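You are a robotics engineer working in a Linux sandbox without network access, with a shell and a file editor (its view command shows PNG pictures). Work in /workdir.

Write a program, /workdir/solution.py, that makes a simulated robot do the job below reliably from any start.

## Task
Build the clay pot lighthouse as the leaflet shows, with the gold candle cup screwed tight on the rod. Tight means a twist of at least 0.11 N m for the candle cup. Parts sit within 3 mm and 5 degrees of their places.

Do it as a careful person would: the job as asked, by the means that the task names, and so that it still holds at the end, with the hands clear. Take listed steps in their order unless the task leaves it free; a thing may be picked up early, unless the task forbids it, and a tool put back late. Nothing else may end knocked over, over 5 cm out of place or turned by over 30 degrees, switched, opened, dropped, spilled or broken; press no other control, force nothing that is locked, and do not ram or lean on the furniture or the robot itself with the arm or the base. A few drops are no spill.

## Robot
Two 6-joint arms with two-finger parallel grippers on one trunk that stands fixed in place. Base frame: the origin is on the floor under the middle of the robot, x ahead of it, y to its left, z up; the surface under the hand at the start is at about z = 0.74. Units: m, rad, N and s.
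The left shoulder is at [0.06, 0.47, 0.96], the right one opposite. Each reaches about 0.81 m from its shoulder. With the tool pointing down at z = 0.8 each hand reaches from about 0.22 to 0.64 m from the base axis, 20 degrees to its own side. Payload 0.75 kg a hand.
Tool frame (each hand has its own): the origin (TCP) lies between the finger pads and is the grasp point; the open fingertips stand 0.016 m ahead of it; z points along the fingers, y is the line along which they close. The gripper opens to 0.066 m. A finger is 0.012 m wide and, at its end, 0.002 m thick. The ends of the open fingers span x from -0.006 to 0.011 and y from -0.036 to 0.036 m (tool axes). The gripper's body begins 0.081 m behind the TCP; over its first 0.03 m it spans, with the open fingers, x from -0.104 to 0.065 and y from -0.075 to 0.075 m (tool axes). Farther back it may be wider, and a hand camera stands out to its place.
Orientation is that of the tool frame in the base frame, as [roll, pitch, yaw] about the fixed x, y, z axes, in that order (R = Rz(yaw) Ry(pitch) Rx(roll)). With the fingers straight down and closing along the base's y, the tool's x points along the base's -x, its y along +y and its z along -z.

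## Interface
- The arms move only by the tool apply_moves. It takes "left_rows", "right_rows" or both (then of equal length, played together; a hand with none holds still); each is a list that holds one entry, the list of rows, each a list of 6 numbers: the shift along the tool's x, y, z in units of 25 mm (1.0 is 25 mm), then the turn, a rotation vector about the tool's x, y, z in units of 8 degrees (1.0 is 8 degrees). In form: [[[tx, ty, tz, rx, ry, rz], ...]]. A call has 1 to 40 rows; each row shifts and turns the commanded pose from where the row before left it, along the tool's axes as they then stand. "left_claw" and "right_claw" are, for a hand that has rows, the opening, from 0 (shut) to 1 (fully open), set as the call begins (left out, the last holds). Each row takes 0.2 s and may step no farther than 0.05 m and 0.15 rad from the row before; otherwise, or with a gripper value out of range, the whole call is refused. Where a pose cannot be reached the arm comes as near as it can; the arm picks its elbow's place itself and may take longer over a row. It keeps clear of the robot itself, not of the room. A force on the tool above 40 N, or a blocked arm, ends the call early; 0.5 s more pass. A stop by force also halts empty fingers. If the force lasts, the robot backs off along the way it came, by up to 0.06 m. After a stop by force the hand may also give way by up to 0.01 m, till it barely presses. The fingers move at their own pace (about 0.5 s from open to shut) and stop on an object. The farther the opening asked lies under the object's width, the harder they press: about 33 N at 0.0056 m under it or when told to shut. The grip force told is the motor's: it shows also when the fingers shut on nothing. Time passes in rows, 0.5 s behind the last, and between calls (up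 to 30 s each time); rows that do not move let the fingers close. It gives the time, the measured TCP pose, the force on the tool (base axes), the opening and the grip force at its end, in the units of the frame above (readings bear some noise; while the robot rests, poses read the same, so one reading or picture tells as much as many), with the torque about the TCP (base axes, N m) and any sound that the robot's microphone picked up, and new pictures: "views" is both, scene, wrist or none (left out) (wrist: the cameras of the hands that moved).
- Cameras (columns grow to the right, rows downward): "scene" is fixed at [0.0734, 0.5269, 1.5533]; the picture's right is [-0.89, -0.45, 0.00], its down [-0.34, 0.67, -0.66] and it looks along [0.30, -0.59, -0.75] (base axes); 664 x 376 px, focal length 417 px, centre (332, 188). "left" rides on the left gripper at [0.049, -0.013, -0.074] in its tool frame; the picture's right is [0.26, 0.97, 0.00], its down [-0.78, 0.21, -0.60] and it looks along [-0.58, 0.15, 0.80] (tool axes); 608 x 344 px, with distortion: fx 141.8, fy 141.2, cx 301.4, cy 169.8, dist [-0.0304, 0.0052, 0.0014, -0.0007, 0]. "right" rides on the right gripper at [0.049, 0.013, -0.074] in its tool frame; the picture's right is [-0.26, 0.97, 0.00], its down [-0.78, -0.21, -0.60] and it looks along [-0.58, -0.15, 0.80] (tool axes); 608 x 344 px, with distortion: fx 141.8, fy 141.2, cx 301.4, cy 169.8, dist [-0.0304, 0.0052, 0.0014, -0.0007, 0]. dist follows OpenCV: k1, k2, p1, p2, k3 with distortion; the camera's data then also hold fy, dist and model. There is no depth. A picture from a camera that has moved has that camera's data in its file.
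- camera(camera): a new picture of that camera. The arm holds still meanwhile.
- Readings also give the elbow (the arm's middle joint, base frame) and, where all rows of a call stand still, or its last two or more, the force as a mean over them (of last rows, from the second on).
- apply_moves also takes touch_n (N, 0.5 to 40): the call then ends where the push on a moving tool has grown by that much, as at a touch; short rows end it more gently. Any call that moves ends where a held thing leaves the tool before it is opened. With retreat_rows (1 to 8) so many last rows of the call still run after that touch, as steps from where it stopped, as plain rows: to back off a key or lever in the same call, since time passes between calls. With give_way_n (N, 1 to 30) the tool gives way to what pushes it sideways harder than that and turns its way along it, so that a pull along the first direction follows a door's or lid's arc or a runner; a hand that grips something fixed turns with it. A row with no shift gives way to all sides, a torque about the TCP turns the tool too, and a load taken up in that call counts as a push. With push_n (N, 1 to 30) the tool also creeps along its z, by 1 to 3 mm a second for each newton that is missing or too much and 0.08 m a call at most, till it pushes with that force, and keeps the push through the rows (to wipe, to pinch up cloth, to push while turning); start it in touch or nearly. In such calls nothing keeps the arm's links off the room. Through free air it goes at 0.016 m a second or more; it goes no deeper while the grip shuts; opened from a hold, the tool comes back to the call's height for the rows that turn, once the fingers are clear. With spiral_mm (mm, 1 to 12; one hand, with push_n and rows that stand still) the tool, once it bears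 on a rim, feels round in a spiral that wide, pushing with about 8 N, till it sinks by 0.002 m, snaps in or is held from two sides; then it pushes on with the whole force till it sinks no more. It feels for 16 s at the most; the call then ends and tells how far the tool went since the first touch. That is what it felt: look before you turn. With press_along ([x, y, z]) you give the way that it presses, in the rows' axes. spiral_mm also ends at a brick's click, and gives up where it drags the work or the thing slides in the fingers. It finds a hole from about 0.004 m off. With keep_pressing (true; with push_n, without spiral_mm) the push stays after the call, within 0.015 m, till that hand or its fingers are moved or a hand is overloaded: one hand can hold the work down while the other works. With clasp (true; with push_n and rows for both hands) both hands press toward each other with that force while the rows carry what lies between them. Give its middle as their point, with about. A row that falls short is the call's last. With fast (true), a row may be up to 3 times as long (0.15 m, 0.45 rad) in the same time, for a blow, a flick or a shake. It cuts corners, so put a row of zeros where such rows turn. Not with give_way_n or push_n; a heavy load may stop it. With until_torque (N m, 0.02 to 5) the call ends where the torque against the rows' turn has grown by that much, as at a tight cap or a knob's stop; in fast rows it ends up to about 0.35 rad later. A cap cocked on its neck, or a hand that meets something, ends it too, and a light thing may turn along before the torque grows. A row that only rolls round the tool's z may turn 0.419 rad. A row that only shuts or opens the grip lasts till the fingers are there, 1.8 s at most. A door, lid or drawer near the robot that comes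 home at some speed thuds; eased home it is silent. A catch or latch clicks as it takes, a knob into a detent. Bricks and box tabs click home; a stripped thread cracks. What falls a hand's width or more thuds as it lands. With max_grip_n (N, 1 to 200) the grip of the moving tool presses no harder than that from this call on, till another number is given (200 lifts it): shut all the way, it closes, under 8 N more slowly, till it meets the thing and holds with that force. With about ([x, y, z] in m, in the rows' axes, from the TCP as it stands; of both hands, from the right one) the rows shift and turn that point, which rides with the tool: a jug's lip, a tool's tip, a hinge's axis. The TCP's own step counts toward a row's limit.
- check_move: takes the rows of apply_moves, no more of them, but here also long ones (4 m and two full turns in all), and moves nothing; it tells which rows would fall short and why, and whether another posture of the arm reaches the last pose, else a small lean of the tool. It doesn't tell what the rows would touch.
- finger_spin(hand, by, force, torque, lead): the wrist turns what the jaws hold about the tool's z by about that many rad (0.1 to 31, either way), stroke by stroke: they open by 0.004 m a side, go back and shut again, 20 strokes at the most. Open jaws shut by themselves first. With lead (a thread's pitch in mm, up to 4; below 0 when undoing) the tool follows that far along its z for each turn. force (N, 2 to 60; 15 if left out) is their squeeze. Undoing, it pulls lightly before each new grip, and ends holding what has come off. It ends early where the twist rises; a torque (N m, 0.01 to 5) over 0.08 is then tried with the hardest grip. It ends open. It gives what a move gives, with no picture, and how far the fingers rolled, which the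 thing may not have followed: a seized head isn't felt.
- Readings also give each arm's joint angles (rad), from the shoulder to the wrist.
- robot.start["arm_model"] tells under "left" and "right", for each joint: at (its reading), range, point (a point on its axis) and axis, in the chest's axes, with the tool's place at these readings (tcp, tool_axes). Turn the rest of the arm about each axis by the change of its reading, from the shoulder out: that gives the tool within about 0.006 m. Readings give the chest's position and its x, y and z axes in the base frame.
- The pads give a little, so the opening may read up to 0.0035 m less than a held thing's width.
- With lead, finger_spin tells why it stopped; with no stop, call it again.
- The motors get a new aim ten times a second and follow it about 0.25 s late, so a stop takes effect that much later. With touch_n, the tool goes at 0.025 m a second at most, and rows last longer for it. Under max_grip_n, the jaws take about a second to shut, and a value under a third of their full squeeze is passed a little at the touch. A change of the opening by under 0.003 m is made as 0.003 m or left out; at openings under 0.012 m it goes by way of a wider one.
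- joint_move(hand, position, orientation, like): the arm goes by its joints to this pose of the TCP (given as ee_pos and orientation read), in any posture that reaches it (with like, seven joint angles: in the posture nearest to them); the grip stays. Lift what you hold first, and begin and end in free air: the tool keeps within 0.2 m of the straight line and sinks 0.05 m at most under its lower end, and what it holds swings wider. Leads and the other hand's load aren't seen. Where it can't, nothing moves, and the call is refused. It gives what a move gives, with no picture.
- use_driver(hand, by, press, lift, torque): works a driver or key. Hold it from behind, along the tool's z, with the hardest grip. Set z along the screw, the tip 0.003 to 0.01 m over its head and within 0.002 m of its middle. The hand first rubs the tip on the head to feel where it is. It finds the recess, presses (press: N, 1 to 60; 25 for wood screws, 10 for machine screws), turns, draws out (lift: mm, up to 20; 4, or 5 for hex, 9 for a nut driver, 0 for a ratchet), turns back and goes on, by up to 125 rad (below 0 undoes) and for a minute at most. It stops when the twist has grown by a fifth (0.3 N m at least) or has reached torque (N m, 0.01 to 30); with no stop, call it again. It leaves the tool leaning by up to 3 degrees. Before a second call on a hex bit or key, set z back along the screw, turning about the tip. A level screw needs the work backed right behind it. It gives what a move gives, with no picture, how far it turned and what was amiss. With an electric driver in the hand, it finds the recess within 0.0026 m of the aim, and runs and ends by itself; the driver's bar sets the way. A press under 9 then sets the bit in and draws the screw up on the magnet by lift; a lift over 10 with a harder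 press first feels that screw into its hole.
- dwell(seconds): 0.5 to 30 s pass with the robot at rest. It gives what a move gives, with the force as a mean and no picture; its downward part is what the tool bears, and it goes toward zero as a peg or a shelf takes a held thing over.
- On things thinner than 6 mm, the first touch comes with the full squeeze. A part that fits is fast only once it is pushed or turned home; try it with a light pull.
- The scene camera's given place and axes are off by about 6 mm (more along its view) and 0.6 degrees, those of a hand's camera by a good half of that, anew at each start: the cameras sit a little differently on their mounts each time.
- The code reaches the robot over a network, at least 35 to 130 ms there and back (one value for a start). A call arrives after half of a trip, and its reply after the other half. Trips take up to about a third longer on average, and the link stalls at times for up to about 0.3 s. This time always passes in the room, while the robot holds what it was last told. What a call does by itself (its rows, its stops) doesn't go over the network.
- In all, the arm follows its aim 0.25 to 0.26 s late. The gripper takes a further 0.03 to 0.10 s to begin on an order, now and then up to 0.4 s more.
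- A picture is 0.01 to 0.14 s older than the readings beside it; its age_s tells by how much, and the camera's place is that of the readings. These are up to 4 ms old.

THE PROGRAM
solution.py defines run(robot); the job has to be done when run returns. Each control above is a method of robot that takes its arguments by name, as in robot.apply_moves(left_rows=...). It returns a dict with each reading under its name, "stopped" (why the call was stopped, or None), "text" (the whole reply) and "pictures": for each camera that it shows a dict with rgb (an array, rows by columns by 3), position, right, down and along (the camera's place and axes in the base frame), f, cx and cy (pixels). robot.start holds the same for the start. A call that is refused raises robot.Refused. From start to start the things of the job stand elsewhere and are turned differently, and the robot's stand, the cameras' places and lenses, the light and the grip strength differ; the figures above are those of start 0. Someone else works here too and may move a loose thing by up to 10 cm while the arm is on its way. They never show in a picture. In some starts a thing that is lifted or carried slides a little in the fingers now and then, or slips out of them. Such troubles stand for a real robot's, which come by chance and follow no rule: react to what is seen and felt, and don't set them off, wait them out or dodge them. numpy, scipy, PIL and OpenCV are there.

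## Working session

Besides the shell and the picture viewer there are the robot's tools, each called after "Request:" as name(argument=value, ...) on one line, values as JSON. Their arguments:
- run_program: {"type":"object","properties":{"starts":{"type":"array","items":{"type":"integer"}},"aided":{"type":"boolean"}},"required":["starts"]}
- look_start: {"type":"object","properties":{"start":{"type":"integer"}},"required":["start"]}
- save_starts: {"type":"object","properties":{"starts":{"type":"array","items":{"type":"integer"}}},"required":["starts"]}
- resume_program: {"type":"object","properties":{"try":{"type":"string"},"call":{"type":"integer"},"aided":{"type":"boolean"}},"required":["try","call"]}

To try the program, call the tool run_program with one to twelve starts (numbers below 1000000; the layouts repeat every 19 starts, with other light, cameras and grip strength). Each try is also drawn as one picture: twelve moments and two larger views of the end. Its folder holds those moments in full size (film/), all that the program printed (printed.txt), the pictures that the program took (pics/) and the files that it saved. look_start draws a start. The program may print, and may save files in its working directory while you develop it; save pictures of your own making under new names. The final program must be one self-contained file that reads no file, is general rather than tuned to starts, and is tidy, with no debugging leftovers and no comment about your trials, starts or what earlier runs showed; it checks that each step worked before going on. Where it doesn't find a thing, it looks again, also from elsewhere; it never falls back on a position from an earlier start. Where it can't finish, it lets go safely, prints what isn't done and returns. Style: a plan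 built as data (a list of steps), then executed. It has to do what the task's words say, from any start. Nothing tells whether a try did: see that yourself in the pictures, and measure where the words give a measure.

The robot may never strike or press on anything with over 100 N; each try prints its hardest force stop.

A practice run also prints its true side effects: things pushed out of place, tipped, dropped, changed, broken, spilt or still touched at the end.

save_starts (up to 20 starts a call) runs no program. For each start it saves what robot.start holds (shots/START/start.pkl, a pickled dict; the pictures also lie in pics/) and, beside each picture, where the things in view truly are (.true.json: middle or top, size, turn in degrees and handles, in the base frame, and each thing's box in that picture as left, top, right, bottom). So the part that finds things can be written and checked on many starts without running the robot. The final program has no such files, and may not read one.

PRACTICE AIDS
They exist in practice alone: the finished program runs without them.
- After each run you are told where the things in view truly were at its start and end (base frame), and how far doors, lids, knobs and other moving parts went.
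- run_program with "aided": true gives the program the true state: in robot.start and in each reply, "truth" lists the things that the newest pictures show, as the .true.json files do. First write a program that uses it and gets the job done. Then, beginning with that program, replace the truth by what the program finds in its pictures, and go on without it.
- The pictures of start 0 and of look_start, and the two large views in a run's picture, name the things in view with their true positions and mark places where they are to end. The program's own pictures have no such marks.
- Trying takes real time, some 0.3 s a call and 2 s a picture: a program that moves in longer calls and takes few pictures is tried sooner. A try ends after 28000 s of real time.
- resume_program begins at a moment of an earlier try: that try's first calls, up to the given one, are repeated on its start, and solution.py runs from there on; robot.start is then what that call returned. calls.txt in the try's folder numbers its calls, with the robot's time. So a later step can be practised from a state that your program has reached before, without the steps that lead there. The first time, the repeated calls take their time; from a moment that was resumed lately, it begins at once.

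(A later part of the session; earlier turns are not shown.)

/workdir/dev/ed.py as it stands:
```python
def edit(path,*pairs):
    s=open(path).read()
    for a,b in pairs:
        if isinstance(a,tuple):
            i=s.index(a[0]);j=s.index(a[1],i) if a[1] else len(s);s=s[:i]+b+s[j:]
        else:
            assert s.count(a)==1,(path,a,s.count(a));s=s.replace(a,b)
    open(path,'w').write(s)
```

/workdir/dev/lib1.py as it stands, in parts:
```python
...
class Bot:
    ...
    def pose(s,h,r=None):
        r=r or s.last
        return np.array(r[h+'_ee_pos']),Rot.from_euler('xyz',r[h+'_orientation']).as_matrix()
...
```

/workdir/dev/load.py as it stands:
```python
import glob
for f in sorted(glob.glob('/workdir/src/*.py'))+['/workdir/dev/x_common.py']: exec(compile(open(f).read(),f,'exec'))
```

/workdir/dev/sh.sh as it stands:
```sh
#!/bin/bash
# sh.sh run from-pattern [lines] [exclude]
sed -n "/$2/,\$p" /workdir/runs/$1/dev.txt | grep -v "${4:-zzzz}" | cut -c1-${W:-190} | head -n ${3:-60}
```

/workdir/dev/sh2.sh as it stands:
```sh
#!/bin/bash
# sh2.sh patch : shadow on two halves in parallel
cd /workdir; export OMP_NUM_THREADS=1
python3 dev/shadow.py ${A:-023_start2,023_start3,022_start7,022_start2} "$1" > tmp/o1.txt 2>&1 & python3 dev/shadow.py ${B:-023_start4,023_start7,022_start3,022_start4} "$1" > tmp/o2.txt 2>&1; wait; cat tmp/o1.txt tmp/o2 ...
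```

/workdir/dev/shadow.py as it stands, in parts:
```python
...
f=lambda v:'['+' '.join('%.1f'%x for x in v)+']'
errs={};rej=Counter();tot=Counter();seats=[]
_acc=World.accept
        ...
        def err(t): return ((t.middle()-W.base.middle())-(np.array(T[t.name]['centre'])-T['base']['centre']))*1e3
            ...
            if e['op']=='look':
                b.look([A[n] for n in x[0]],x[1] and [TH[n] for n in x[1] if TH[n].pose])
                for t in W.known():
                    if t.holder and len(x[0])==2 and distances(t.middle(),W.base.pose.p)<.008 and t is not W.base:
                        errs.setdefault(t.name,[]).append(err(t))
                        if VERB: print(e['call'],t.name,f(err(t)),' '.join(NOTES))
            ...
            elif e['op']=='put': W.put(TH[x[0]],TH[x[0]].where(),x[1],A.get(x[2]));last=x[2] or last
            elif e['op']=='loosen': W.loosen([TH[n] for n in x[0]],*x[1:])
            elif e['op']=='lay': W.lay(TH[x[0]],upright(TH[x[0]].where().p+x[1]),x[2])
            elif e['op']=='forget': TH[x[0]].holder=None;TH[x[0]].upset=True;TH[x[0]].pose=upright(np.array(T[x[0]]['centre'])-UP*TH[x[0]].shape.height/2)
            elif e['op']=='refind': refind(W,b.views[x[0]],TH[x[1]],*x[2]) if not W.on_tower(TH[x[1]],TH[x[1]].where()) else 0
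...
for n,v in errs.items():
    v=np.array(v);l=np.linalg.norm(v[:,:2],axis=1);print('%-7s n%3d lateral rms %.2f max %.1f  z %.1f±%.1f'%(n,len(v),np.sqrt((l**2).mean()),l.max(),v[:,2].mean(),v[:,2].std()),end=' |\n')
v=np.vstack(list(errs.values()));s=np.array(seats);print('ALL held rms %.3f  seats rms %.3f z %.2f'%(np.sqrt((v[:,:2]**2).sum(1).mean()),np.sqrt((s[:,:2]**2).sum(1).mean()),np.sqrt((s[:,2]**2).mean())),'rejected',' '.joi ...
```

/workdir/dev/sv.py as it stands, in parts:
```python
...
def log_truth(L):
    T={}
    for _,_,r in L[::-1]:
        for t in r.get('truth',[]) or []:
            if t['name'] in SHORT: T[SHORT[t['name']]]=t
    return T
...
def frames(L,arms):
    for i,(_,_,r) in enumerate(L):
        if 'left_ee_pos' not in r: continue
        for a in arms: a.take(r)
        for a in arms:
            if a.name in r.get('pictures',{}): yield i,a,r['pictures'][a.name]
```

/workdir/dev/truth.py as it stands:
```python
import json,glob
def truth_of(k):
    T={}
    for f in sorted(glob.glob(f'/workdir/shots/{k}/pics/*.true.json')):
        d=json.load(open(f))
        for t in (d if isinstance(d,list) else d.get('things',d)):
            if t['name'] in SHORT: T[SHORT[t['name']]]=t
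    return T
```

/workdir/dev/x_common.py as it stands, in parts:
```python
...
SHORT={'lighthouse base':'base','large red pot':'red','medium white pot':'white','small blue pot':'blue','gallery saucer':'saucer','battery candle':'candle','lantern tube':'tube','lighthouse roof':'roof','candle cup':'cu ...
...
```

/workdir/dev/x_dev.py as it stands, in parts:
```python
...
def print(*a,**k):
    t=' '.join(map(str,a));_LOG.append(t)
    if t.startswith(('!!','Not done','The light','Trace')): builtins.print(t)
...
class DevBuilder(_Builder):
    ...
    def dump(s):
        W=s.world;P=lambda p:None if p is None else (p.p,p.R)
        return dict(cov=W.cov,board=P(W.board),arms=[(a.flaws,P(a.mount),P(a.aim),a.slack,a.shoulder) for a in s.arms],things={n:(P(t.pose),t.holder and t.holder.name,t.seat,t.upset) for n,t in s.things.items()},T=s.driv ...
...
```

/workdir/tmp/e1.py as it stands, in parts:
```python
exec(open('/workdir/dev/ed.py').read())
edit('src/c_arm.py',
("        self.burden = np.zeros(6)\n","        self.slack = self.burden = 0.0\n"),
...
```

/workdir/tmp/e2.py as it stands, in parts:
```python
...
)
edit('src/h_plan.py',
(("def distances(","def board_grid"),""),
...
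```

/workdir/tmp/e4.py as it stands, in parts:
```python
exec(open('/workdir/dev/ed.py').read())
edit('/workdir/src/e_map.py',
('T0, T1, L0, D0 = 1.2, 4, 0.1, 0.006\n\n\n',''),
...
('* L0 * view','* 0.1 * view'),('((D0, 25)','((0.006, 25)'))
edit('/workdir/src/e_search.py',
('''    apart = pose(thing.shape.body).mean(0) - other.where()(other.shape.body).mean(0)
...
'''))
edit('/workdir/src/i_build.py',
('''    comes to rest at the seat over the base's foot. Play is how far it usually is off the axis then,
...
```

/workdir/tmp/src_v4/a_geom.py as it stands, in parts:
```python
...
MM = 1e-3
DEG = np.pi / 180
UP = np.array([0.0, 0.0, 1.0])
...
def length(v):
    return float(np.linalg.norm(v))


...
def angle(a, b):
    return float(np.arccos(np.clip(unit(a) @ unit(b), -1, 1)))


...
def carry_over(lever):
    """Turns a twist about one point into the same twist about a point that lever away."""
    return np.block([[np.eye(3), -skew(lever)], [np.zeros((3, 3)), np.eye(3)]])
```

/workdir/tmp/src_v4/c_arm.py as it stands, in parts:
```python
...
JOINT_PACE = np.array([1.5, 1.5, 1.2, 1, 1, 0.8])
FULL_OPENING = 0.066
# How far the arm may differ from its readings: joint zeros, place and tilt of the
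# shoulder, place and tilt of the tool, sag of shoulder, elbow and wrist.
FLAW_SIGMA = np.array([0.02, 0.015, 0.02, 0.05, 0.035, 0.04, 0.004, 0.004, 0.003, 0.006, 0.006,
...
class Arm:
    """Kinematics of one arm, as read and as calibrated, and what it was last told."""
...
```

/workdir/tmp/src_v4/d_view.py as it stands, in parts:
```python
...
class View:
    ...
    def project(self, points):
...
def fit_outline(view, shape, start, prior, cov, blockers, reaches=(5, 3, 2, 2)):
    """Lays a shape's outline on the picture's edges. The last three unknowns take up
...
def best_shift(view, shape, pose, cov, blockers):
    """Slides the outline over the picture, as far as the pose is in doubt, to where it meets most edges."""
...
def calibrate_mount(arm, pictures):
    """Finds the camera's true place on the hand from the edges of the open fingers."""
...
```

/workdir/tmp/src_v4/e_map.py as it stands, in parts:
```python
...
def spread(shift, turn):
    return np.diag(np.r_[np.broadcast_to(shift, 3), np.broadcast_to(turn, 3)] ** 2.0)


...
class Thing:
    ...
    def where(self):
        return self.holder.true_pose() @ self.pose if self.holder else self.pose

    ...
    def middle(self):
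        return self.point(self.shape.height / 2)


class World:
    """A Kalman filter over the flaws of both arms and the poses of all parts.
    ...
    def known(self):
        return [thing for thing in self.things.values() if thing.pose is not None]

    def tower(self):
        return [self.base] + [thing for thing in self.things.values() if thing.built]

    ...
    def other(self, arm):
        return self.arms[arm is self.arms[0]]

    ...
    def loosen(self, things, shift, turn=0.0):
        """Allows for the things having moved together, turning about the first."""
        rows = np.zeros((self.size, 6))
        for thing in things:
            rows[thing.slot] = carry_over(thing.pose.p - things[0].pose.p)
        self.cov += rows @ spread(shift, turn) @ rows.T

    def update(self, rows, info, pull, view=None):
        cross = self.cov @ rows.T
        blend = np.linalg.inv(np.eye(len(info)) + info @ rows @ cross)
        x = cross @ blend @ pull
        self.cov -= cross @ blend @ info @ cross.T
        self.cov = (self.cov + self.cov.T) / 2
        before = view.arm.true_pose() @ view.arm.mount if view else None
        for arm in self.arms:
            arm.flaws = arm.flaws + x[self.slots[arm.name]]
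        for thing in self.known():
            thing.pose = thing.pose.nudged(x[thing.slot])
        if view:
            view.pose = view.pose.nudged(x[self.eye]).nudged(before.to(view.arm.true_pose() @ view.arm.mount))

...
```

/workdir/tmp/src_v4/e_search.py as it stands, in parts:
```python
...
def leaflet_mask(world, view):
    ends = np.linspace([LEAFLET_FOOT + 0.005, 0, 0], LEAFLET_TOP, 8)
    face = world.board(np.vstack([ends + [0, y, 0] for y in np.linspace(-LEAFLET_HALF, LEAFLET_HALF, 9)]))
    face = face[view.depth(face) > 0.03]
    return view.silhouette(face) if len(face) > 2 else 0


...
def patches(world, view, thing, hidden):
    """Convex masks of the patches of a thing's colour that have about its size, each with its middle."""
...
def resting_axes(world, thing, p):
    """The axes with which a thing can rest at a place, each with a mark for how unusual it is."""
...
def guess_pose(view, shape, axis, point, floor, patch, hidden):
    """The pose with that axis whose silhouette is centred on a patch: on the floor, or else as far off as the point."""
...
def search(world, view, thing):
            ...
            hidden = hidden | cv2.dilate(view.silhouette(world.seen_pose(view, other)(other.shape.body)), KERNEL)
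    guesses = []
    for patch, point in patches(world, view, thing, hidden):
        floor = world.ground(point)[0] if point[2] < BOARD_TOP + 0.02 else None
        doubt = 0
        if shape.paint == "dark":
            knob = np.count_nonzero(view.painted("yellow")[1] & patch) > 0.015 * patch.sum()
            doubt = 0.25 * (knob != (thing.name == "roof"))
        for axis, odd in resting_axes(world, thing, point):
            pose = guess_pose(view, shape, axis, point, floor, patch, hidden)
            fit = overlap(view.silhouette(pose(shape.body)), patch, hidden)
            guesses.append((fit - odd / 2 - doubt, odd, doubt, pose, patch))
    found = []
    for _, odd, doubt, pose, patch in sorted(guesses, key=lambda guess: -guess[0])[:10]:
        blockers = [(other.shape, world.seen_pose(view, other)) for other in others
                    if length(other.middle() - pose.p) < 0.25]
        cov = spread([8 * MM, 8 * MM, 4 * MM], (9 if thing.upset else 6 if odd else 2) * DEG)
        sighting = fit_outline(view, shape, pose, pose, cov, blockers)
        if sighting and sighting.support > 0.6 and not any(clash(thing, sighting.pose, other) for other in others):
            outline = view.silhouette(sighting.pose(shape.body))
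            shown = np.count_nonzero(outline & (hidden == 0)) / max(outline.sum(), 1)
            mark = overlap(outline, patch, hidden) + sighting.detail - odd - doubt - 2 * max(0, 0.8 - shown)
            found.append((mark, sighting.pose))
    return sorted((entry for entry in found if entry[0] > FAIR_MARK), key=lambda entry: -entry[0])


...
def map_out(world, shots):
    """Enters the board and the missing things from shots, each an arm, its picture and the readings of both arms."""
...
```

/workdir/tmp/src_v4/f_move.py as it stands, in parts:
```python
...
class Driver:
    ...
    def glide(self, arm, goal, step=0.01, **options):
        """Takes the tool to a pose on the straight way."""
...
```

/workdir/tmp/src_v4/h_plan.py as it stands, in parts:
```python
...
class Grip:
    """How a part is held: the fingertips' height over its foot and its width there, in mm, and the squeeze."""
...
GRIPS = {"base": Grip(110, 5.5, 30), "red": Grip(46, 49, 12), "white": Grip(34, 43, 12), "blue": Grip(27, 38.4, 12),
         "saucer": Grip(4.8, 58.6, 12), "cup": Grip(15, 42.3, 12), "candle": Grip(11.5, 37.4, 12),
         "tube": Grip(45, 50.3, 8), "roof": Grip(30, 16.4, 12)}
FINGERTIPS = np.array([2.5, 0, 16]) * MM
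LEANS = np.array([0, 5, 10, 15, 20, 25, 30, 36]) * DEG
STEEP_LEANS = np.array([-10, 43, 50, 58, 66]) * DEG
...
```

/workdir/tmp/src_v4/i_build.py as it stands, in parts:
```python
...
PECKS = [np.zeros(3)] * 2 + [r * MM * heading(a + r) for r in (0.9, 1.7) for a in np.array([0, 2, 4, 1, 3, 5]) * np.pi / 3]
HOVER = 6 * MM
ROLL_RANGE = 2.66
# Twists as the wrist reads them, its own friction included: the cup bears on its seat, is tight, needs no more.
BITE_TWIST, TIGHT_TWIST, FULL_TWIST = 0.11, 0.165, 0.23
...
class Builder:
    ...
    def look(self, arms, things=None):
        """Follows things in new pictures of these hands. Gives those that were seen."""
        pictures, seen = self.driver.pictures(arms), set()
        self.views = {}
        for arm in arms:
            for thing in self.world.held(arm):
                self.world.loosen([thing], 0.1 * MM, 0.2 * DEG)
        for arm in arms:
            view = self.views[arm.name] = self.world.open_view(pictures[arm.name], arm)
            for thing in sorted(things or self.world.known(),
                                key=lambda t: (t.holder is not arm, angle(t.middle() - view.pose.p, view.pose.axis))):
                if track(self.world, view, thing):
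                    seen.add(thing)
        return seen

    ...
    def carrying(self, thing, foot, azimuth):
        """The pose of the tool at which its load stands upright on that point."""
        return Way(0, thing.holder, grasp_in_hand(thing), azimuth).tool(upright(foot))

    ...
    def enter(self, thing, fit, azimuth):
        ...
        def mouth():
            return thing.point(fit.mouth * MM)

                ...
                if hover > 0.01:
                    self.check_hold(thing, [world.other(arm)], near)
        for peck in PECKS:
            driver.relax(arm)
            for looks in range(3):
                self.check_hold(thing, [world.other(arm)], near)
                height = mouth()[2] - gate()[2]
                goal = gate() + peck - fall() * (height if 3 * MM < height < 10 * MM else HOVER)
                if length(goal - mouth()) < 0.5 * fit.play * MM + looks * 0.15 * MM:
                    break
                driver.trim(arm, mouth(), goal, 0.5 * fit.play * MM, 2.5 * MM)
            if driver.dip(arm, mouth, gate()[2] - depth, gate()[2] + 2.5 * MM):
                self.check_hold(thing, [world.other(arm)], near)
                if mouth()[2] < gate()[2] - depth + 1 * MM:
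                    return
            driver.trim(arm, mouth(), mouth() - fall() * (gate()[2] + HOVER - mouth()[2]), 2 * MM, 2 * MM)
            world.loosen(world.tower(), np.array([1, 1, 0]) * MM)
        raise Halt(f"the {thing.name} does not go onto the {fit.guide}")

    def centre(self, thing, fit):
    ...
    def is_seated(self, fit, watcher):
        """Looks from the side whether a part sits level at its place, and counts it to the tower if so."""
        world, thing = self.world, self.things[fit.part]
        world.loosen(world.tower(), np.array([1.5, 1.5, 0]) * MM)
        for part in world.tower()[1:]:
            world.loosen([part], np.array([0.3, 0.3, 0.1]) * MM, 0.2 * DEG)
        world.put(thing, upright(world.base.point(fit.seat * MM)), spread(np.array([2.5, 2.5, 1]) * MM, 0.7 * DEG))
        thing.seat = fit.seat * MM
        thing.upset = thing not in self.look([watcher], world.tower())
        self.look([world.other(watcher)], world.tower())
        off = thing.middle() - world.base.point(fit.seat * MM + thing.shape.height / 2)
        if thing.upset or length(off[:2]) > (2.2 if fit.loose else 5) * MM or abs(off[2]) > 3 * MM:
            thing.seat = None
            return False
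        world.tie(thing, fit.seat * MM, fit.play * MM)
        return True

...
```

```bash
cd /workdir; export OMP_NUM_THREADS=1; python3 - <<'E'
exec(open('dev/ed.py').read())
edit('dev/shadow.py',("errs.setdefault(t.name,[]).append(err(t))","errs.setdefault(t.name,[]).append(err(t));tl.setdefault(t.name,[]).append((angle(t.where().axis,UP)/DEG,T[t.name]['tilt']))"),
("errs={};","errs={};tl={};"),
("v[:,2].mean(),v[:,2].std()),end","v[:,2].mean(),v[:,2].std()),'tilt err rms %.1f max %.1f'%(np.sqrt((np.diff(tl[n])**2).mean()),abs(np.diff(tl[n])).max()),end"),
("                b.look([A[n] for n in x[0]]","                if 'BUMP' in globals(): BUMP(b,run,e)\n                b.look([A[n] for n in x[0]]"))
edit('dev/sh2.sh',("023_start2,023_start3,022_start7,022_start2","024_start0,024_start1,024_start5,024_start6,024_start8,024_start9"),("023_start4,023_start7,022_start3,022_start4","024_start10,024_start11,024_start12,024_start13,024_start14,024_start15"))
E
time dev/sh2.sh ""
```

```text
024_start0 red[0.3 -0.0 0.1]0 whi[0.8 0.6 0.5]0 blu[-0.3 0.3 0.5]0 sau[0.6 0.7 0.4]0 cup[-0.5 -0.4 0.5]0 can[-0.2 0.6 1.3]0 tub[0.3 0.2 1.7]0 roo[0.1 1.4 -0.3]2HALT
024_start1 red[-0.2 1.8 0.7]0 whi[-0.4 0.1 0.5]0 blu[-0.5 0.5 0.9]0 sau[0.0 0.6 0.8]0 cup[1.1 0.1 1.4]0 can[-0.3 -0.6 0.6]0 tub[-0.5 -0.1 1.3]1 roo[0.0 0.6 -0.4]1
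024_start5 red[-0.5 0.2 0.2]0 whi[1.1 0.3 0.5]0 blu[1.2 0.6 0.4]0 sau[0.4 0.5 0.5]0 cup[-0.0 -0.0 0.6]0 can[0.1 -0.5 -1.1]0 tub[-0.4 0.9 1.4]0 roo[-0.4 0.1 0.5]0
024_start6 red[0.9 0.0 0.3]0 whi[0.3 -0.3 0.8]0 blu[0.2 0.7 0.3]0 sau[1.1 1.0 0.4]0 cup[-0.1 0.8 0.3]0 can[-7.2 6.4 -0.6]1HALT can[0.2 -0.6 0.4]1 tub[0.7 0.7 1.3]0 roo[0.4 0.9 0.2]0
024_start8 red[-0.8 0.4 0.2]0 whi[-0.1 -0.5 0.5]0 blu[-0.4 0.2 0.3]0 sau[-0.6 0.3 0.3]0 cup[-0.1 0.3 0.8]0 can[-0.1 0.3 0.4]0 tub[-0.3 0.1 1.1]0 roo[-1.3 1.1 0.1]0
024_start9 red[-0.1 0.5 0.9]0 whi[0.5 0.2 0.7]0 blu[-0.3 -0.1 0.5]0 sau[0.4 0.4 0.6]0 cup[-0.0 0.1 1.0]0 can[-0.9 -0.8 0.7]1 tub[-0.9 -1.1 1.6]0 roo[-0.2 0.4 0.5]1
red     n 34 lateral rms 1.31 max 2.5  z 1.2±0.5 tilt err rms 0.6 max 2.1 |
white   n 34 lateral rms 1.15 max 2.7  z 0.9±0.5 tilt err rms 0.6 max 2.4 |
blue    n 33 lateral rms 0.79 max 1.5  z 0.6±0.4 tilt err rms 0.7 max 2.1 |
saucer  n 30 lateral rms 0.71 max 1.3  z 0.6±0.4 tilt err rms 0.7 max 2.6 |
cup     n 30 lateral rms 0.97 max 2.3  z 0.3±0.5 tilt err rms 1.0 max 1.8 |
candle  n 38 lateral rms 0.82 max 1.6  z 0.8±0.8 tilt err rms 1.9 max 8.6 |
tube    n 33 lateral rms 0.94 max 1.7  z 0.6±0.4 tilt err rms 0.6 max 1.4 |
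roof    n 39 lateral rms 1.22 max 2.7  z 0.1±0.5 tilt err rms 1.0 max 3.0 |
ALL held rms 1.015  seats rms 1.599 z 0.76 rejected blu8/904 red1/1115 bas5/1099 tub15/308 can11/212 sau36/860 roo10/251 cup38/503 whi10/1002
024_start10 red[-0.1 0.2 0.9]0 whi[0.4 -0.7 0.5]0 blu[0.6 -0.7 0.6]0 sau[0.7 0.0 0.6]0 cup[0.4 0.7 1.2]0 can[-1.0 -0.3 -0.7]0 tub[-0.9 -1.3 1.3]0 roo[-0.6 -0.2 0.7]0
024_start11 red[0.9 0.6 0.7]0 whi[0.6 -0.2 0.7]0 blu[0.6 0.5 0.4]0 sau[0.4 1.2 0.8]0 cup[0.2 0.7 0.6]0 can[0.4 -0.0 -0.1]0 tub[-0.2 -0.1 1.2]0 roo[-0.1 0.0 -0.6]1
024_start12 red[-0.1 0.7 1.2]0 whi[1.2 0.3 0.4]0 blu[0.4 -0.1 0.8]0 sau[0.4 0.9 0.7]0 cup[0.1 0.9 0.8]0 can[-0.0 0.3 -0.7]1HALTu can[-0.7 0.9 -2.7]0HALTu can[-0.3 0.3 1.2]1HALTu can[-0.3 0.4 -0.9]0 tub[-0.5 0.7 0.9]0 roo[-1.2 1.3 0.3]0
024_start13 red[-0.3 -0.3 0.2]0 whi[-0.1 0.1 0.5]0 blu[0.1 0.2 0.1]0 sau[0.1 0.6 0.6]0 cup[-0.1 0.8 0.7]0 can[0.1 -0.7 0.5]0 tub[0.6 -0.6 1.5]0 roo[1.0 -0.6 0.4]0
024_start14 red[-0.8 0.4 0.8]0 whi[-0.1 0.7 0.6]0 blu[0.5 0.2 0.3]0 sau[-0.5 -0.1 0.7]0 cup[0.0 0.3 0.7]0 can[0.8 -0.0 0.3]0 tub[0.0 -0.3 0.8]0
024_start15 red[0.7 -0.9 0.6]0 whi[0.5 -0.7 0.4]0 blu[0.6 0.3 0.5]0 sau[0.8 -0.1 0.4]0 cup[-0.5 -1.0 0.6]0 can[0.0 -0.0 0.0]0 tub[-0.1 0.2 1.7]0 roo[-0.0 -0.0 -0.5]1
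red     n 34 lateral rms 0.95 max 2.0  z 1.2±0.7 tilt err rms 1.0 max 3.2 |
white   n 32 lateral rms 1.17 max 2.2  z 0.6±0.4 tilt err rms 0.6 max 1.8 |
blue    n 32 lateral rms 0.84 max 1.8  z 0.5±0.4 tilt err rms 0.7 max 2.1 |
saucer  n 33 lateral rms 0.67 max 1.3  z 0.6±0.4 tilt err rms 0.9 max 4.6 |
cup     n 39 lateral rms 0.99 max 1.8  z 0.2±0.4 tilt err rms 2.0 max 5.8 |
candle  n 46 lateral rms 1.44 max 2.7  z 0.3±0.6 tilt err rms 3.3 max 9.6 |
tube    n 32 lateral rms 1.06 max 2.3  z 0.4±0.5 tilt err rms 0.7 max 1.9 |
roof    n 30 lateral rms 1.40 max 2.6  z 0.3±0.4 tilt err rms 1.5 max 3.5 |
ALL held rms 1.107  seats rms 0.797 z 0.83 rejected blu9/938 bas2/1126 tub5/311 red1/1118 roo12/297 cup37/601 whi4/1032 can13/217 sau40/868
real	2m13.366s
user	4m9.145s
sys	0m2.308s
```

```bash
cd /workdir; export OMP_NUM_THREADS=1; python3 - <<'E'
exec(open('dev/ed.py').read())
edit('src/e_map.py',('''    def update(self, rows''','''    def unsettle(self, thing, turn):
        """Allows for a held thing having swung about the line along which the fingers close."""
        self.loosen([thing], 0.1 * MM, 0.2 * DEG)
        twist = carry_over(thing.pose.p - FINGERTIPS + 2 * MM * UP)[:, 4] * turn
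        self.cov[thing.slot, thing.slot] += np.outer(twist, twist)

    def update(self, rows'''))
edit('src/h_plan.py',('FINGERTIPS = np.array([2.5, 0, 16]) * MM\n',''))
edit('src/c_arm.py',('FULL_OPENING = 0.066\n','FULL_OPENING = 0.066\nFINGERTIPS = np.array([2.5, 0, 16]) * MM\n'))
edit('src/i_build.py',('self.world.loosen([thing], 0.1 * MM, 0.2 * DEG)','self.world.unsettle(thing, SWAY)'),
('HOVER = 6 * MM\n','HOVER = 6 * MM\nSWAY, KNOCK = 0.7 * DEG, 4 * DEG\n'),
('''        thing.upset = thing not in self.look([watcher], world.tower())
        self.look([world.other(watcher)], world.tower())
''','''        self.look([world.other(watcher)], world.tower())
        thing.upset = thing not in self.look([watcher], world.tower())
'''),
('''            world.loosen(world.tower(), np.array([1, 1, 0]) * MM)
''','''            world.loosen(world.tower(), np.array([1, 1, 0]) * MM)
            world.unsettle(thing, KNOCK)
'''))
edit('dev/shadow.py',("elif e['op']=='loosen': W.loosen([TH[n] for n in x[0]],*x[1:])","elif e['op']=='loosen':\n                W.loosen([TH[n] for n in x[0]],*x[1:])\n                if e['caller']=='enter': [W.unsettle(t,KNOCK) for t in W.known() if t.holder]"))
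E
dev/sh2.sh ""; G='lateral\|ALL' dev/sh2.sh "SWAY=0"; G='lateral\|ALL' dev/sh2.sh "SWAY=1.5*DEG"
```

```text
024_start0 red[0.1 0.2 0.1]0 whi[0.8 0.6 0.4]0 blu[-0.3 0.3 0.5]0 sau[0.7 0.7 0.4]0 cup[-0.5 -0.5 0.6]0 can[-1.7 0.1 0.2]0 tub[0.5 0.4 1.4]0 roo[0.7 0.6 -0.6]1
024_start1 red[-0.2 1.8 0.6]0 whi[-0.4 0.1 0.6]0 blu[-0.4 0.6 1.0]0 sau[-0.0 0.6 0.8]0 cup[1.0 0.2 1.3]0 can[-0.4 -0.8 0.6]0 tub[-0.2 0.1 1.4]0 roo[0.5 0.1 -0.4]1
024_start5 red[-0.3 -0.4 0.6]0 whi[1.1 0.3 0.6]0 blu[1.3 0.6 0.5]0 sau[0.4 0.5 0.6]0 cup[0.1 0.0 0.7]0 can[0.1 -0.7 -0.0]0 tub[-0.3 0.6 1.5]0 roo[-0.4 -0.1 0.8]0
024_start6 red[0.9 0.0 0.3]0 whi[0.3 -0.3 0.7]0 blu[0.3 0.6 0.3]0 sau[1.1 1.0 0.4]0 cup[0.0 0.8 0.3]0 can[-0.6 0.1 1.2]0 can[0.3 -1.0 0.1]0 tub[0.6 0.6 1.3]0 roo[0.2 0.7 0.3]0
024_start8 red[-0.8 0.3 0.3]0 whi[-0.2 -0.5 0.6]0 blu[-0.3 0.1 0.4]0 sau[-0.6 0.2 0.3]0 cup[-0.1 0.3 0.8]0 can[0.0 0.5 0.1]0 tub[-0.4 0.2 1.1]0 roo[-1.4 1.4 -0.6]1
024_start9 red[-0.1 0.5 0.9]0 whi[0.5 0.2 0.7]0 blu[-0.3 -0.1 0.5]0 sau[0.4 0.4 0.6]0 cup[-0.0 0.1 1.0]0 can[-0.8 -0.8 0.8]0 tub[-1.1 -1.3 1.5]0 roo[0.8 -1.0 0.3]1
red     n 34 lateral rms 1.34 max 2.5  z 1.2±0.5 tilt err rms 0.5 max 1.0 |
white   n 34 lateral rms 1.16 max 2.7  z 0.9±0.5 tilt err rms 0.5 max 1.0 |
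blue    n 33 lateral rms 0.81 max 1.6  z 0.6±0.4 tilt err rms 0.6 max 1.1 |
saucer  n 30 lateral rms 0.73 max 1.2  z 0.7±0.4 tilt err rms 0.7 max 2.6 |
cup     n 30 lateral rms 0.92 max 2.1  z 0.3±0.5 tilt err rms 1.0 max 1.8 |
candle  n 38 lateral rms 0.79 max 1.6  z 0.7±1.0 tilt err rms 1.5 max 5.6 |
tube    n 33 lateral rms 1.08 max 3.0  z 0.5±0.4 tilt err rms 0.6 max 1.3 |
roof    n 39 lateral rms 1.20 max 2.7  z 0.1±0.5 tilt err rms 1.0 max 2.8 |
ALL held rms 1.031  seats rms 0.880 z 0.75 rejected blu7/904 red0/1113 bas6/1099 tub19/312 can8/212 sau43/856 roo9/251 cup32/502 whi10/1002
024_start10 red[-0.1 0.2 0.9]0 whi[0.3 -0.7 0.5]0 blu[0.4 -0.6 0.7]0 sau[0.7 0.0 0.6]0 cup[0.8 1.0 1.3]1 can[-1.4 -0.6 0.5]0 tub[-0.9 -1.3 1.4]0 roo[-0.1 0.0 0.7]0
024_start11 red[0.9 0.6 0.7]0 whi[0.6 -0.1 0.7]0 blu[0.6 0.4 0.5]0 sau[0.2 1.2 0.8]0 cup[0.2 0.7 0.5]0 can[0.3 -0.1 -0.1]0 tub[-0.5 -0.1 1.2]0 roo[-0.3 -0.0 -0.6]1
024_start12 red[-0.1 0.6 1.2]0 whi[1.2 0.3 0.4]0 blu[0.3 -0.1 0.8]0 sau[0.3 1.0 0.8]0 cup[0.1 1.0 0.8]0 can[-0.7 -0.2 2.1]1HALT can[-0.6 0.9 -2.7]0HALTu can[-0.2 0.3 1.2]1HALTu can[-0.0 0.5 0.4]0 tub[0.0 1.0 1.1]0 roo[-0.3 0.6 -0.4]1
024_start13 red[-0.4 -0.3 0.2]0 whi[-0.1 0.1 0.4]0 blu[0.1 0.2 0.1]0 sau[0.1 0.6 0.6]0 cup[-0.1 0.5 0.7]0 can[0.2 -1.0 0.4]0 tub[0.6 -1.0 1.3]0 roo[0.9 -0.9 0.3]0
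024_start14 red[-0.8 0.5 0.8]0 whi[-0.1 0.6 0.6]0 blu[0.5 0.2 0.3]0 sau[-0.5 -0.1 0.7]0 cup[1.1 0.0 0.8]1 can[0.7 0.1 0.2]0 tub[0.0 -0.2 0.8]0
024_start15 red[0.8 -0.9 0.5]0 whi[0.5 -0.7 0.4]0 blu[0.6 0.3 0.5]0 sau[0.7 -0.1 0.4]0 cup[-0.6 -1.1 0.3]0 can[-0.5 -0.4 0.1]0 tub[-0.3 0.2 1.7]0 roo[-0.1 -0.1 -0.6]1
red     n 34 lateral rms 0.88 max 1.6  z 1.2±0.7 tilt err rms 0.7 max 1.4 |
white   n 32 lateral rms 1.16 max 2.2  z 0.6±0.4 tilt err rms 0.6 max 1.6 |
blue    n 32 lateral rms 0.83 max 1.8  z 0.5±0.4 tilt err rms 0.6 max 1.6 |
saucer  n 33 lateral rms 0.62 max 1.1  z 0.7±0.4 tilt err rms 0.6 max 2.0 |
cup     n 39 lateral rms 0.91 max 1.8  z 0.2±0.4 tilt err rms 1.2 max 3.7 |
candle  n 46 lateral rms 1.49 max 2.7  z 0.0±0.7 tilt err rms 2.1 max 5.5 |
tube    n 32 lateral rms 1.06 max 1.9  z 0.4±0.5 tilt err rms 0.7 max 2.7 |
roof    n 30 lateral rms 1.37 max 2.7  z 0.3±0.4 tilt err rms 1.5 max 3.8 |
ALL held rms 1.088  seats rms 0.823 z 0.87 rejected blu12/938 bas3/1127 tub4/311 red1/1118 roo12/296 cup34/602 whi8/1032 can8/214 sau40/873
red     n 34 lateral rms 1.33 max 2.5  z 1.2±0.5 tilt err rms 0.6 max 2.1 |
white   n 34 lateral rms 1.15 max 2.7  z 0.9±0.5 tilt err rms 0.6 max 2.4 |
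blue    n 33 lateral rms 0.79 max 1.5  z 0.6±0.4 tilt err rms 0.7 max 2.1 |
saucer  n 30 lateral rms 0.70 max 1.2  z 0.6±0.4 tilt err rms 0.7 max 2.6 |
cup     n 30 lateral rms 0.98 max 2.3  z 0.3±0.5 tilt err rms 1.0 max 1.8 |
candle  n 38 lateral rms 0.92 max 2.3  z 0.7±1.0 tilt err rms 1.9 max 8.3 |
tube    n 33 lateral rms 1.06 max 2.8  z 0.6±0.4 tilt err rms 0.6 max 1.3 |
roof    n 39 lateral rms 1.34 max 2.9  z 0.2±0.5 tilt err rms 1.0 max 3.0 |
ALL held rms 1.067  seats rms 0.884 z 0.76 rejected blu8/904 red1/1113 bas3/1098 tub18/312 can6/211 sau47/858 roo11/251 cup31/505 whi10/1001
red     n 34 lateral rms 0.95 max 2.0  z 1.2±0.7 tilt err rms 1.0 max 3.2 |
white   n 32 lateral rms 1.16 max 2.2  z 0.6±0.4 tilt err rms 0.6 max 1.8 |
blue    n 32 lateral rms 0.84 max 1.8  z 0.5±0.4 tilt err rms 0.7 max 2.1 |
saucer  n 33 lateral rms 0.65 max 1.2  z 0.7±0.4 tilt err rms 0.9 max 4.6 |
cup     n 39 lateral rms 0.98 max 1.8  z 0.2±0.4 tilt err rms 1.4 max 4.7 |
candle  n 46 lateral rms 1.51 max 2.7  z 0.0±0.7 tilt err rms 2.3 max 6.4 |
tube    n 32 lateral rms 1.05 max 1.9  z 0.4±0.5 tilt err rms 0.7 max 1.9 |
roof    n 30 lateral rms 1.40 max 2.5  z 0.3±0.4 tilt err rms 1.5 max 3.6 |
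ALL held rms 1.117  seats rms 0.836 z 0.88 rejected blu11/938 bas3/1127 tub4/311 red1/1118 roo13/296 cup36/601 whi8/1032 can8/214 sau33/868
red     n 34 lateral rms 1.32 max 2.5  z 1.2±0.5 tilt err rms 0.5 max 1.1 |
white   n 34 lateral rms 1.15 max 2.7  z 0.9±0.5 tilt err rms 0.4 max 0.9 |
blue    n 33 lateral rms 0.79 max 1.6  z 0.6±0.4 tilt err rms 0.6 max 1.1 |
saucer  n 30 lateral rms 0.70 max 1.2  z 0.6±0.4 tilt err rms 0.8 max 2.5 |
cup     n 30 lateral rms 0.89 max 2.1  z 0.3±0.5 tilt err rms 1.0 max 2.0 |
candle  n 38 lateral rms 0.96 max 2.4  z 0.7±1.0 tilt err rms 1.4 max 2.9 |
tube    n 33 lateral rms 1.09 max 2.9  z 0.6±0.4 tilt err rms 0.6 max 1.3 |
roof    n 39 lateral rms 1.25 max 2.9  z 0.2±0.5 tilt err rms 1.0 max 2.9 |
ALL held rms 1.048  seats rms 0.865 z 0.77 rejected blu6/904 red1/1115 bas4/1098 tub21/312 can7/213 sau45/858 roo12/251 cup33/505 whi10/1001
red     n 34 lateral rms 0.86 max 1.6  z 1.1±0.6 tilt err rms 0.6 max 1.2 |
white   n 32 lateral rms 1.15 max 2.3  z 0.6±0.4 tilt err rms 0.6 max 1.6 |
blue    n 32 lateral rms 0.83 max 1.7  z 0.5±0.4 tilt err rms 0.6 max 1.8 |
saucer  n 33 lateral rms 0.68 max 1.2  z 0.7±0.4 tilt err rms 0.5 max 1.1 |
cup     n 39 lateral rms 0.93 max 1.8  z 0.3±0.4 tilt err rms 1.3 max 3.2 |
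candle  n 46 lateral rms 1.48 max 2.8  z 0.0±0.7 tilt err rms 2.0 max 3.7 |
tube    n 32 lateral rms 1.01 max 1.9  z 0.5±0.5 tilt err rms 0.8 max 3.1 |
roof    n 30 lateral rms 1.27 max 2.6  z 0.3±0.4 tilt err rms 1.5 max 3.8 |
ALL held rms 1.073  seats rms 0.834 z 0.87 rejected blu12/938 bas3/1127 tub4/311 red1/1118 roo12/296 cup37/601 whi8/1032 can9/214 sau36/871
```

```bash
cd /workdir; diff -r src tmp/src_v4; grep -h "w 0.03[67]" runs/024_start*/dev.txt | grep candle | awk '{print $NF}' | sort | uniq -c; grep -h "dip False" runs/024_start*/dev.txt | wc -l; for s in 0 1 5 6 8 9 10 11 12 13 14 15; do echo -n "$s: "; awk '/^==/{step=$2} /dip False/{getline n; if (n !~ /release/) printf "%s ", step}' runs/024_start$s/dev.txt; echo; done
```

```text
diff -r src/c_arm.py tmp/src_v4/c_arm.py
10d9
< FINGERTIPS = np.array([2.5, 0, 16]) * MM
diff -r src/e_map.py tmp/src_v4/e_map.py
115,120d114
<     def unsettle(self, thing, turn):
<         """Allows for a held thing having swung about the line along which the fingers close."""
<         self.loosen([thing], 0.1 * MM, 0.2 * DEG)
<         twist = carry_over(thing.pose.p - FINGERTIPS + 2 * MM * UP)[:, 4] * turn
<         self.cov[thing.slot, thing.slot] += np.outer(twist, twist)
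< 
diff -r src/h_plan.py tmp/src_v4/h_plan.py
15a16
> FINGERTIPS = np.array([2.5, 0, 16]) * MM
diff -r src/i_build.py tmp/src_v4/i_build.py
24d23
< SWAY, KNOCK = 0.7 * DEG, 4 * DEG
51c50
<                 self.world.unsettle(thing, SWAY)
---
>                 self.world.loosen([thing], 0.1 * MM, 0.2 * DEG)
363d361
<             world.unsettle(thing, KNOCK)
385d382
<         self.look([world.other(watcher)], world.tower())
386a384
>         self.look([world.other(watcher)], world.tower())
     14 0.036
     10 0.0361
      1 0.0362
      7 0.0363
      6 0.0364
     15 0.0367
     14 0.0368
      7 0.0369
     16 0.037
     22 0.0371
35
0: 4 
1: 3 
5: 
6: 2 
8: 
9: 
10: 
11: 
12: 8 8 8 8 
13: 8 
14: 
15: 6 
```

```bash
cd /workdir; export OMP_NUM_THREADS=1; cat dev/sv.py | head -30; python3 - <<'E'
exec(open('dev/ed.py').read())
edit('src/i_build.py',('SWAY, KNOCK = 0.7 * DEG, 4 * DEG\n','# How far a held part may swing in the fingers between two looks, and when it has met something.\nSWAY, KNOCK = 1.2 * DEG, 4 * DEG\n'),
('''                if length(goal - mouth()) < 0.5 * fit.play * MM + looks * 0.15 * MM:
''','''                if angle(thing.where().axis, UP) > 3.5 * DEG:
                    driver.glide(arm, self.carrying(thing, goal - fit.mouth * MM * UP, azimuth), 0.003)
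                elif length(goal - mouth()) < 0.5 * fit.play * MM + looks * 0.15 * MM:
'''))
edit('src/h_plan.py',('Grip(11.5, 37.4, 12)','Grip(11.5, 37.2, 18)'))
E
python3 dev/t_survey.py 0 1 2 3 4 5 6 7 8 9 > tmp/o1.txt 2>&1 & python3 dev/t_survey.py 10 11 12 13 14 15 16 17 18 > tmp/o2.txt 2>&1; wait; cat tmp/o1.txt tmp/o2.txt
```

```text
exec(open('/workdir/dev/load.py').read());exec(open('/workdir/dev/truth.py').read())
def load_log(k,pat='01[45]'): return pickle.load(open(sorted(glob.glob(f'/workdir/runs/{pat}_start{k}/log.pkl'))[-1],'rb'))
def log_truth(L):
    T={}
    for _,_,r in L[::-1]:
        for t in r.get('truth',[]) or []:
            if t['name'] in SHORT: T[SHORT[t['name']]]=t
    return T
def fresh(L):
    arms=[Arm(n,L[0][2]) for n in('left','right')]
    for a in arms: calibrate_mount(a,[L[0][2]['pictures'][a.name]])
    return arms,World(arms)
def frames(L,arms):
    for i,(_,_,r) in enumerate(L):
        if 'left_ee_pos' not in r: continue
        for a in arms: a.take(r)
        for a in arms:
            if a.name in r.get('pictures',{}): yield i,a,r['pictures'][a.name]
0 3s board [0.054 9.775] bas:8 red:8 whi:8 blu:10 sau:10(15/15) cup:8 can:6 tub:6 roo:9
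1 3s board [-1.798  0.868] bas:4 red:5 whi:4 blu:3 sau:1 cup:10 can:7(6/0) tub:6(22/20) roo:2
2 3s board [-5.  3.] bas:6 red:9 whi:5 blu:4 sau:6 cup:7(14/0) can:8 tub:6 roo:7
3 3s board [ 2. -2.] bas:5 red:6 whi:4 blu:6 saucer:NONE cup:5 can:4(17/18) tub:6 roo:1
4 3s board [-2.074 -9.611] bas:9 red:6(13/12) whi:9 blu:10 sau:8 cup:10 can:10 tub:8 roo:8
5 3s board [ 6.545 -3.397] bas:5 red:5 whi:5 blu:3 sau:9 cup:5 can:4 tub:5 roo:4
6 3s board [ -4. -10.] bas:9 red:18(12/13) whi:9 blu:15 sau:11 cup:17 can:7 tub:10 roo:9
7 4s board [-4. -2.] bas:3 red:2 whi:3 blu:2 sau:5(9/16) cup:NONE can:2 tub:2 roo:3
8 4s board [4.583 0.871] bas:4 red:3 whi:4 blu:4 sau:0 cup:3 can:2 tube:NONE roo:3
9 3s board [2.816 2.614] bas:1 red:3 whi:1 blu:1 sau:3 cup:3 can:1 tub:2 roo:1
10 3s board [6.24  0.047] bas:4 red:3 whi:5 blu:4 sau:27 cup:5 can:4 tub:3 roo:8
11 3s board [ 1.783 -0.909] bas:3 red:2 whi:3 blu:3 sau:3(10/11) cup:9 can:13(27/0) tub:4 roof:NONE
12 3s board [ 5.704 -1.485] bas:6 red:5(12/14) whi:5 blu:6 sau:8 cup:6 can:7(10/0) tub:7 roo:8
13 2s board [ 2.235 -4.898] bas:4 red:NONE whi:3 blu:2 sau:4(11/12) cup:NONE can:4 tub:4 roo:5
14 3s board [ 0. -4.] bas:4 red:6 whi:4 blu:7 sau:10 cup:3(11/0) can:520(31/0) tub:3 roo:6
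15 3s board [ -7. -13.] bas:15 red:12 white:NONE blu:11 sau:17 cup:10(51/51) can:15(22/26) tub:11 roo:16
16 3s board [-2.  0.] bas:1 red:5 whi:6 blu:2 sau:5 cup:2 can:21 tub:1 roo:5
17 4s board [-4. -6.] bas:8 red:8 whi:9 blu:7 sau:10 cup:6 can:6 tub:6 roo:13
18 4s board [6. 0.] bas:4 red:4 whi:4 blu:3 sau:4 cup:7(21/41) can:4 tub:4 roo:5
```

```bash
cd /workdir; export OMP_NUM_THREADS=1; cat > dev/mk_sv.py <<'E'
# stores the first survey's replies of runs in tmp/sv/<run>.pkl
import pickle,sys,os,numpy as np
os.makedirs('/workdir/tmp/sv',exist_ok=True)
for run in sys.argv[1:]:
    L=pickle.load(open(f'/workdir/runs/{run}/log.pkl','rb'));out=[L[0]]
    for e in L[1:]:
        if e[2].get('pictures'): out.append(e)
        if len(out)==5: break
    pickle.dump(out,open(f'/workdir/tmp/sv/{run}.pkl','wb'))
E
python3 dev/mk_sv.py $(cd runs; ls -d 024_* 023_*)
cat > dev/t_survey2.py <<'E'
exec(open('/workdir/dev/sv.py').read())
import sys
exec(sys.argv[2] if len(sys.argv)>2 else '')
for f in sorted(glob.glob('/workdir/tmp/sv/*.pkl'))[int(sys.argv[1])::2]:
    L=pickle.load(open(f,'rb'));T=log_truth(L);arms=[Arm(n,L[0][2]) for n in('left','right')];W=World(arms);shots=[]
    for i,a,p in frames(L,arms):
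        if i>0: shots.append((a,p,[(b.q,b.width) for b in arms]))
    for a in arms: calibrate_mount(a,[L[0][2]['pictures'][a.name]]+[s[1] for s in shots if s[0] is a])
    t0=time.time();map_out(W,shots)
    o=f'{f[16:-4]} {time.time()-t0:.0f}s board {(W.board.p[:2]-T["board"]["centre"][:2])*1e3}'
    for n,t in W.things.items():
        if t.pose is None: o+=f' {n}:NONE';continue
        e=(t.middle()-T[n]['centre'])*1e3
        o+=f' {n[:3]}:{length(e):.0f}'+(f'({angle(t.pose.axis,UP)/DEG:.0f}/{T[n]["tilt"]})' if T[n]['tilt'] or angle(t.pose.axis,UP)>3*DEG else '')
    print(o,flush=True)
E
cat > dev/sv2.sh <<'E'
cd /workdir; export OMP_NUM_THREADS=1
python3 dev/t_survey2.py 0 "$1" > tmp/o1.txt 2>&1 & python3 dev/t_survey2.py 1 "$1" > tmp/o2.txt 2>&1; wait; cat tmp/o1.txt tmp/o2.txt | sort
E
chmod +x dev/sv2.sh; dev/sv2.sh ""
python3 - <<'E'
exec(open('dev/ed.py').read())
edit('src/e_search.py',('''        for axis, odd in resting_axes(world, thing, point):
            pose = guess_pose(view, shape, axis, point, floor, patch, hidden)
            fit''','''        poses = [(guess_pose(view, shape, axis, point, floor, patch, hidden), odd)
                 for axis, odd in resting_axes(world, thing, point)]
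        if thing.pose is not None and not thing.missed:
            poses.append((thing.pose, 0))
        for pose, odd in poses:
            fit'''),
('''        sighting = fit_outline(view, shape, pose, pose, cov, blockers)
''','''        start = best_shift(view, shape, pose, spread(3 * MM, 1 * DEG), blockers)
        sighting = fit_outline(view, shape, start, pose, cov, blockers)
'''))
E
dev/sv2.sh ""
```

```text
023_start2 6s board [-1. -1.] bas:2 red:3 whi:1 blu:1 sau:1 cup:5(14/0) can:1 tub:2 roo:1
023_start3 7s board [2.267 3.427] bas:2 red:1 whi:2 blu:2 sau:2 cup:2 can:2(17/18) tub:1 roo:1
023_start4 6s board [-4.612 -5.585] bas:66 red:6(12/12) whi:8 blu:7 sau:8 cup:6 can:7 tub:6 roo:6
023_start7 6s board [-4. -2.] bas:1 red:3 whi:1 blu:2 sau:3(10/16) cup:NONE can:1 tub:1 roo:1
024_start0 7s board [0. 4.] bas:3 red:3 whi:4 blu:4 sau:5(11/15) cup:3 can:2 tub:2 roo:3
024_start1 6s board [2.201 0.938] bas:1 red:2 whi:2 blu:1 sau:3 cup:5 can:3(30/0) tub:3(22/20) roo:1
024_start10 6s board [ 8.201 -4.814] bas:15 red:8 whi:8 blu:8 sau:8 cup:8 can:8 tub:9 roo:10
024_start11 6s board [  2.052 -10.227] bas:6 red:6 whi:6 blu:6 sau:6(11/11) cup:10 can:6(23/0) tub:8 roo:7
024_start12 7s board [ 1.706 -1.625] bas:4 red:2(14/14) whi:5 blu:3 sau:6 cup:3 can:5(5/0) tub:3 roo:5
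024_start13 6s board [ 2.235 -4.898] bas:6 red:6 whi:4 blu:4 sau:5(13/12) cup:3 can:4 tub:6 roo:5
024_start14 6s board [0. 0.] bas:1 red:1 whi:1 blu:2 sau:1 cup:3 can:1 tub:1 roo:1
024_start15 7s board [-0.643 -3.136] bas:6 red:5 whi:7 blu:4 sau:8 cup:4(52/51) can:7(22/26) tub:5 roo:7
024_start5 6s board [ 2.551 -3.606] bas:3 red:3 whi:3 blu:2 sau:4 cup:4 can:3 tub:3 roo:2
024_start6 6s board [-2.898 -0.286] bas:5 red:7(13/13) whi:4 blu:6 sau:4 cup:7 can:3 tub:7 roo:3
024_start8 6s board [8.949 2.77 ] bas:6 red:5 whi:8 blu:6 sau:8 cup:3 can:9 tub:6 roo:9
024_start9 6s board [-1.178  2.824] bas:2 red:3 whi:2 blu:3 sau:1 cup:3 can:2 tub:2 roo:1
023_start2 7s board [-1.705 -1.791] bas:1 red:3 whi:1 blu:0 sau:1 cup:5(14/0) can:1 tub:2 roo:0
023_start3 9s board [2.267 3.427] bas:2 red:1 whi:2 blu:2 sau:2 cup:2 can:2(17/18) tub:1 roo:1
023_start4 7s board [-4.612 -5.585] bas:66 red:6(12/12) whi:8 blu:7 sau:8 cup:6 can:7(3/0) tub:6 roo:6
023_start7 7s board [ 0. -2.] bas:1 red:2 whi:2 blu:2 sau:4(10/16) cup:NONE can:1 tub:1 roo:1
024_start0 8s board [0. 4.] bas:5 red:6 whi:4 blu:7 sau:7(11/15) cup:7 can:3 tub:4 roo:4
024_start1 8s board [2.201 0.938] bas:1 red:2 whi:2 blu:1 sau:3 cup:4 can:2(31/0) tub:2(22/20) roo:1
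024_start10 7s board [10.23   0.326] bas:17 red:8 whi:8 blu:7 sau:9 cup:7 can:7 tub:8 roo:9
024_start11 7s board [  2.052 -10.227] bas:6 red:6 whi:6 blu:6 sau:6(11/11) cup:10 can:6(22/0) tub:8 roo:7
024_start12 8s board [-0.706 -2.834] bas:3 red:5(13/14) whi:3 blu:4 sau:5 cup:4 can:3(5/0) tub:5 roo:4
024_start13 7s board [ 2.235 -4.898] bas:6 red:6 whi:4 blu:4 sau:5(13/12) cup:3 can:4 tub:6 roo:5
024_start14 8s board [0. 0.] bas:1 red:1 whi:1 blu:2 sau:1 cup:3 can:1 tub:1 roo:0
024_start15 8s board [-0.643 -3.136] bas:6 red:5 whi:7 blu:4 sau:8 cup:5(52/51) can:7(22/26) tub:5 roo:7
024_start5 7s board [-0.261  0.293] bas:2 red:3 whi:3 blu:2 sau:3 cup:3 can:2 tub:3 roo:2
024_start6 7s board [-2.898 -0.286] bas:4 red:7(13/13) whi:4 blu:6 sau:3 cup:7 can:3 tub:7 roo:2
024_start8 7s board [4.951 2.91 ] bas:5 red:4 whi:7 blu:6 sau:7 cup:2 can:8 tub:5 roo:8
024_start9 7s board [-1.178  2.824] bas:2 red:3 whi:1 blu:3 sau:2 cup:4 can:2 tub:2 roo:1
```

```bash
cd /workdir; export OMP_NUM_THREADS=1; cat > tmp/t.py <<'E'
exec(open('/workdir/dev/sv.py').read())
import sys
L=pickle.load(open(f'/workdir/tmp/sv/{sys.argv[1]}.pkl','rb'));name=sys.argv[2];T=log_truth(L);arms=[Arm(n,L[0][2]) for n in('left','right')];W=World(arms);shots=[]
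for i,a,p in frames(L,arms):
    if i>0: shots.append((a,p,[(b.q,b.width) for b in arms]))
for a in arms: calibrate_mount(a,[L[0][2]['pictures'][a.name]]+[s[1] for s in shots if s[0] is a])
_s=search;ims=[]
def search(w,v,t):
    r=_s(w,v,t)
    if t.name==name:
        print(v.arm.name,[(round(m,2),np.round(p.p,3)) for m,p in r[:3]],'patches',len(patches(w,v,t,v.mask|leaflet_mask(w,v))))
        c=v.project(np.array([T[name]['centre']]))[0].astype(int);im=cv2.copyMakeBorder(v.raw.astype('u1')[:,:,::-1].copy(),400,400,400,400,0);c=np.clip(c,-300,700)+400
        ims.append(cv2.resize(im[c[1]-50:c[1]+50,c[0]-50:c[0]+50],(250,250),interpolation=cv2.INTER_CUBIC))
    return r
map_out(W,shots);print(T[name],W.things[name].pose and W.things[name].pose.p)
for e in L: print([t['centre'] for t in e[2].get('truth',[]) if SHORT.get(t['name'])==name])
cv2.imwrite(sys.argv[3],np.vstack([np.hstack(ims[:4]),np.hstack(ims[4:8])]))
E
python3 tmp/t.py 023_start4 base tmp/a.png; python3 tmp/t.py 023_start7 cup tmp/see.png; dev/sh.sh 023_start7 "== 0" 6
```

```text
left [(np.float64(1.5), array([ 0.338, -0.036,  0.75 ]))] patches 3
right [(np.float64(1.57), array([ 0.353, -0.047,  0.745]))] patches 6
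left [] patches 6
right [] patches 3
left [] patches 7
right [] patches 3
left [(np.float64(1.5), array([ 0.352, -0.045,  0.752]))] patches 2
right [(np.float64(1.45), array([ 0.357, -0.031,  0.746]))] patches 4
{'name': 'lighthouse base', 'centre': [0.372, -0.097, 0.83], 'size': [0.12, 0.12, 0.162], 'yaw': -46.0, 'tilt': 0, 'foot_top_z': [0.749, 0.91]} [ 0.357 -0.032  0.749]
[[0.372, -0.097, 0.83]]
[[0.362, -0.027, 0.83]]
[[0.362, -0.027, 0.83]]
[[0.362, -0.027, 0.83]]
[[0.362, -0.027, 0.83]]
left [] patches 1
right [] patches 4
left [] patches 0
right [] patches 1
left [] patches 0
right [] patches 1
left [] patches 6
right [] patches 6
{'name': 'candle cup', 'centre': [0.28, -0.067, 0.76], 'size': [0.043, 0.043, 0.023], 'yaw': -10.0, 'tilt': 0, 'foot_top_z': [0.749, 0.772]} None
[[0.28, -0.067, 0.76]]
[[0.28, -0.067, 0.76]]
[[0.28, -0.067, 0.76]]
[[0.28, -0.067, 0.76]]
[[0.28, -0.067, 0.76]]
== 0 find the parts @0 t=0.0
  truth  | err bas2 red3 whi4 blu3 sau4 cup3 can1 tub1 roo2
== 1 set up the base @60 t=90.1
  pick base left lean 15 turn 0 score 2.00 @60
   look 65 approach l:sau- l:roo+0.86/0 l:bas+0.85/6 l:whi+1.00/1 l:cup+0.81/12
    trim 1x [1.4 -1.6 1.1] -> [-0.8 0.3 2.2]
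```

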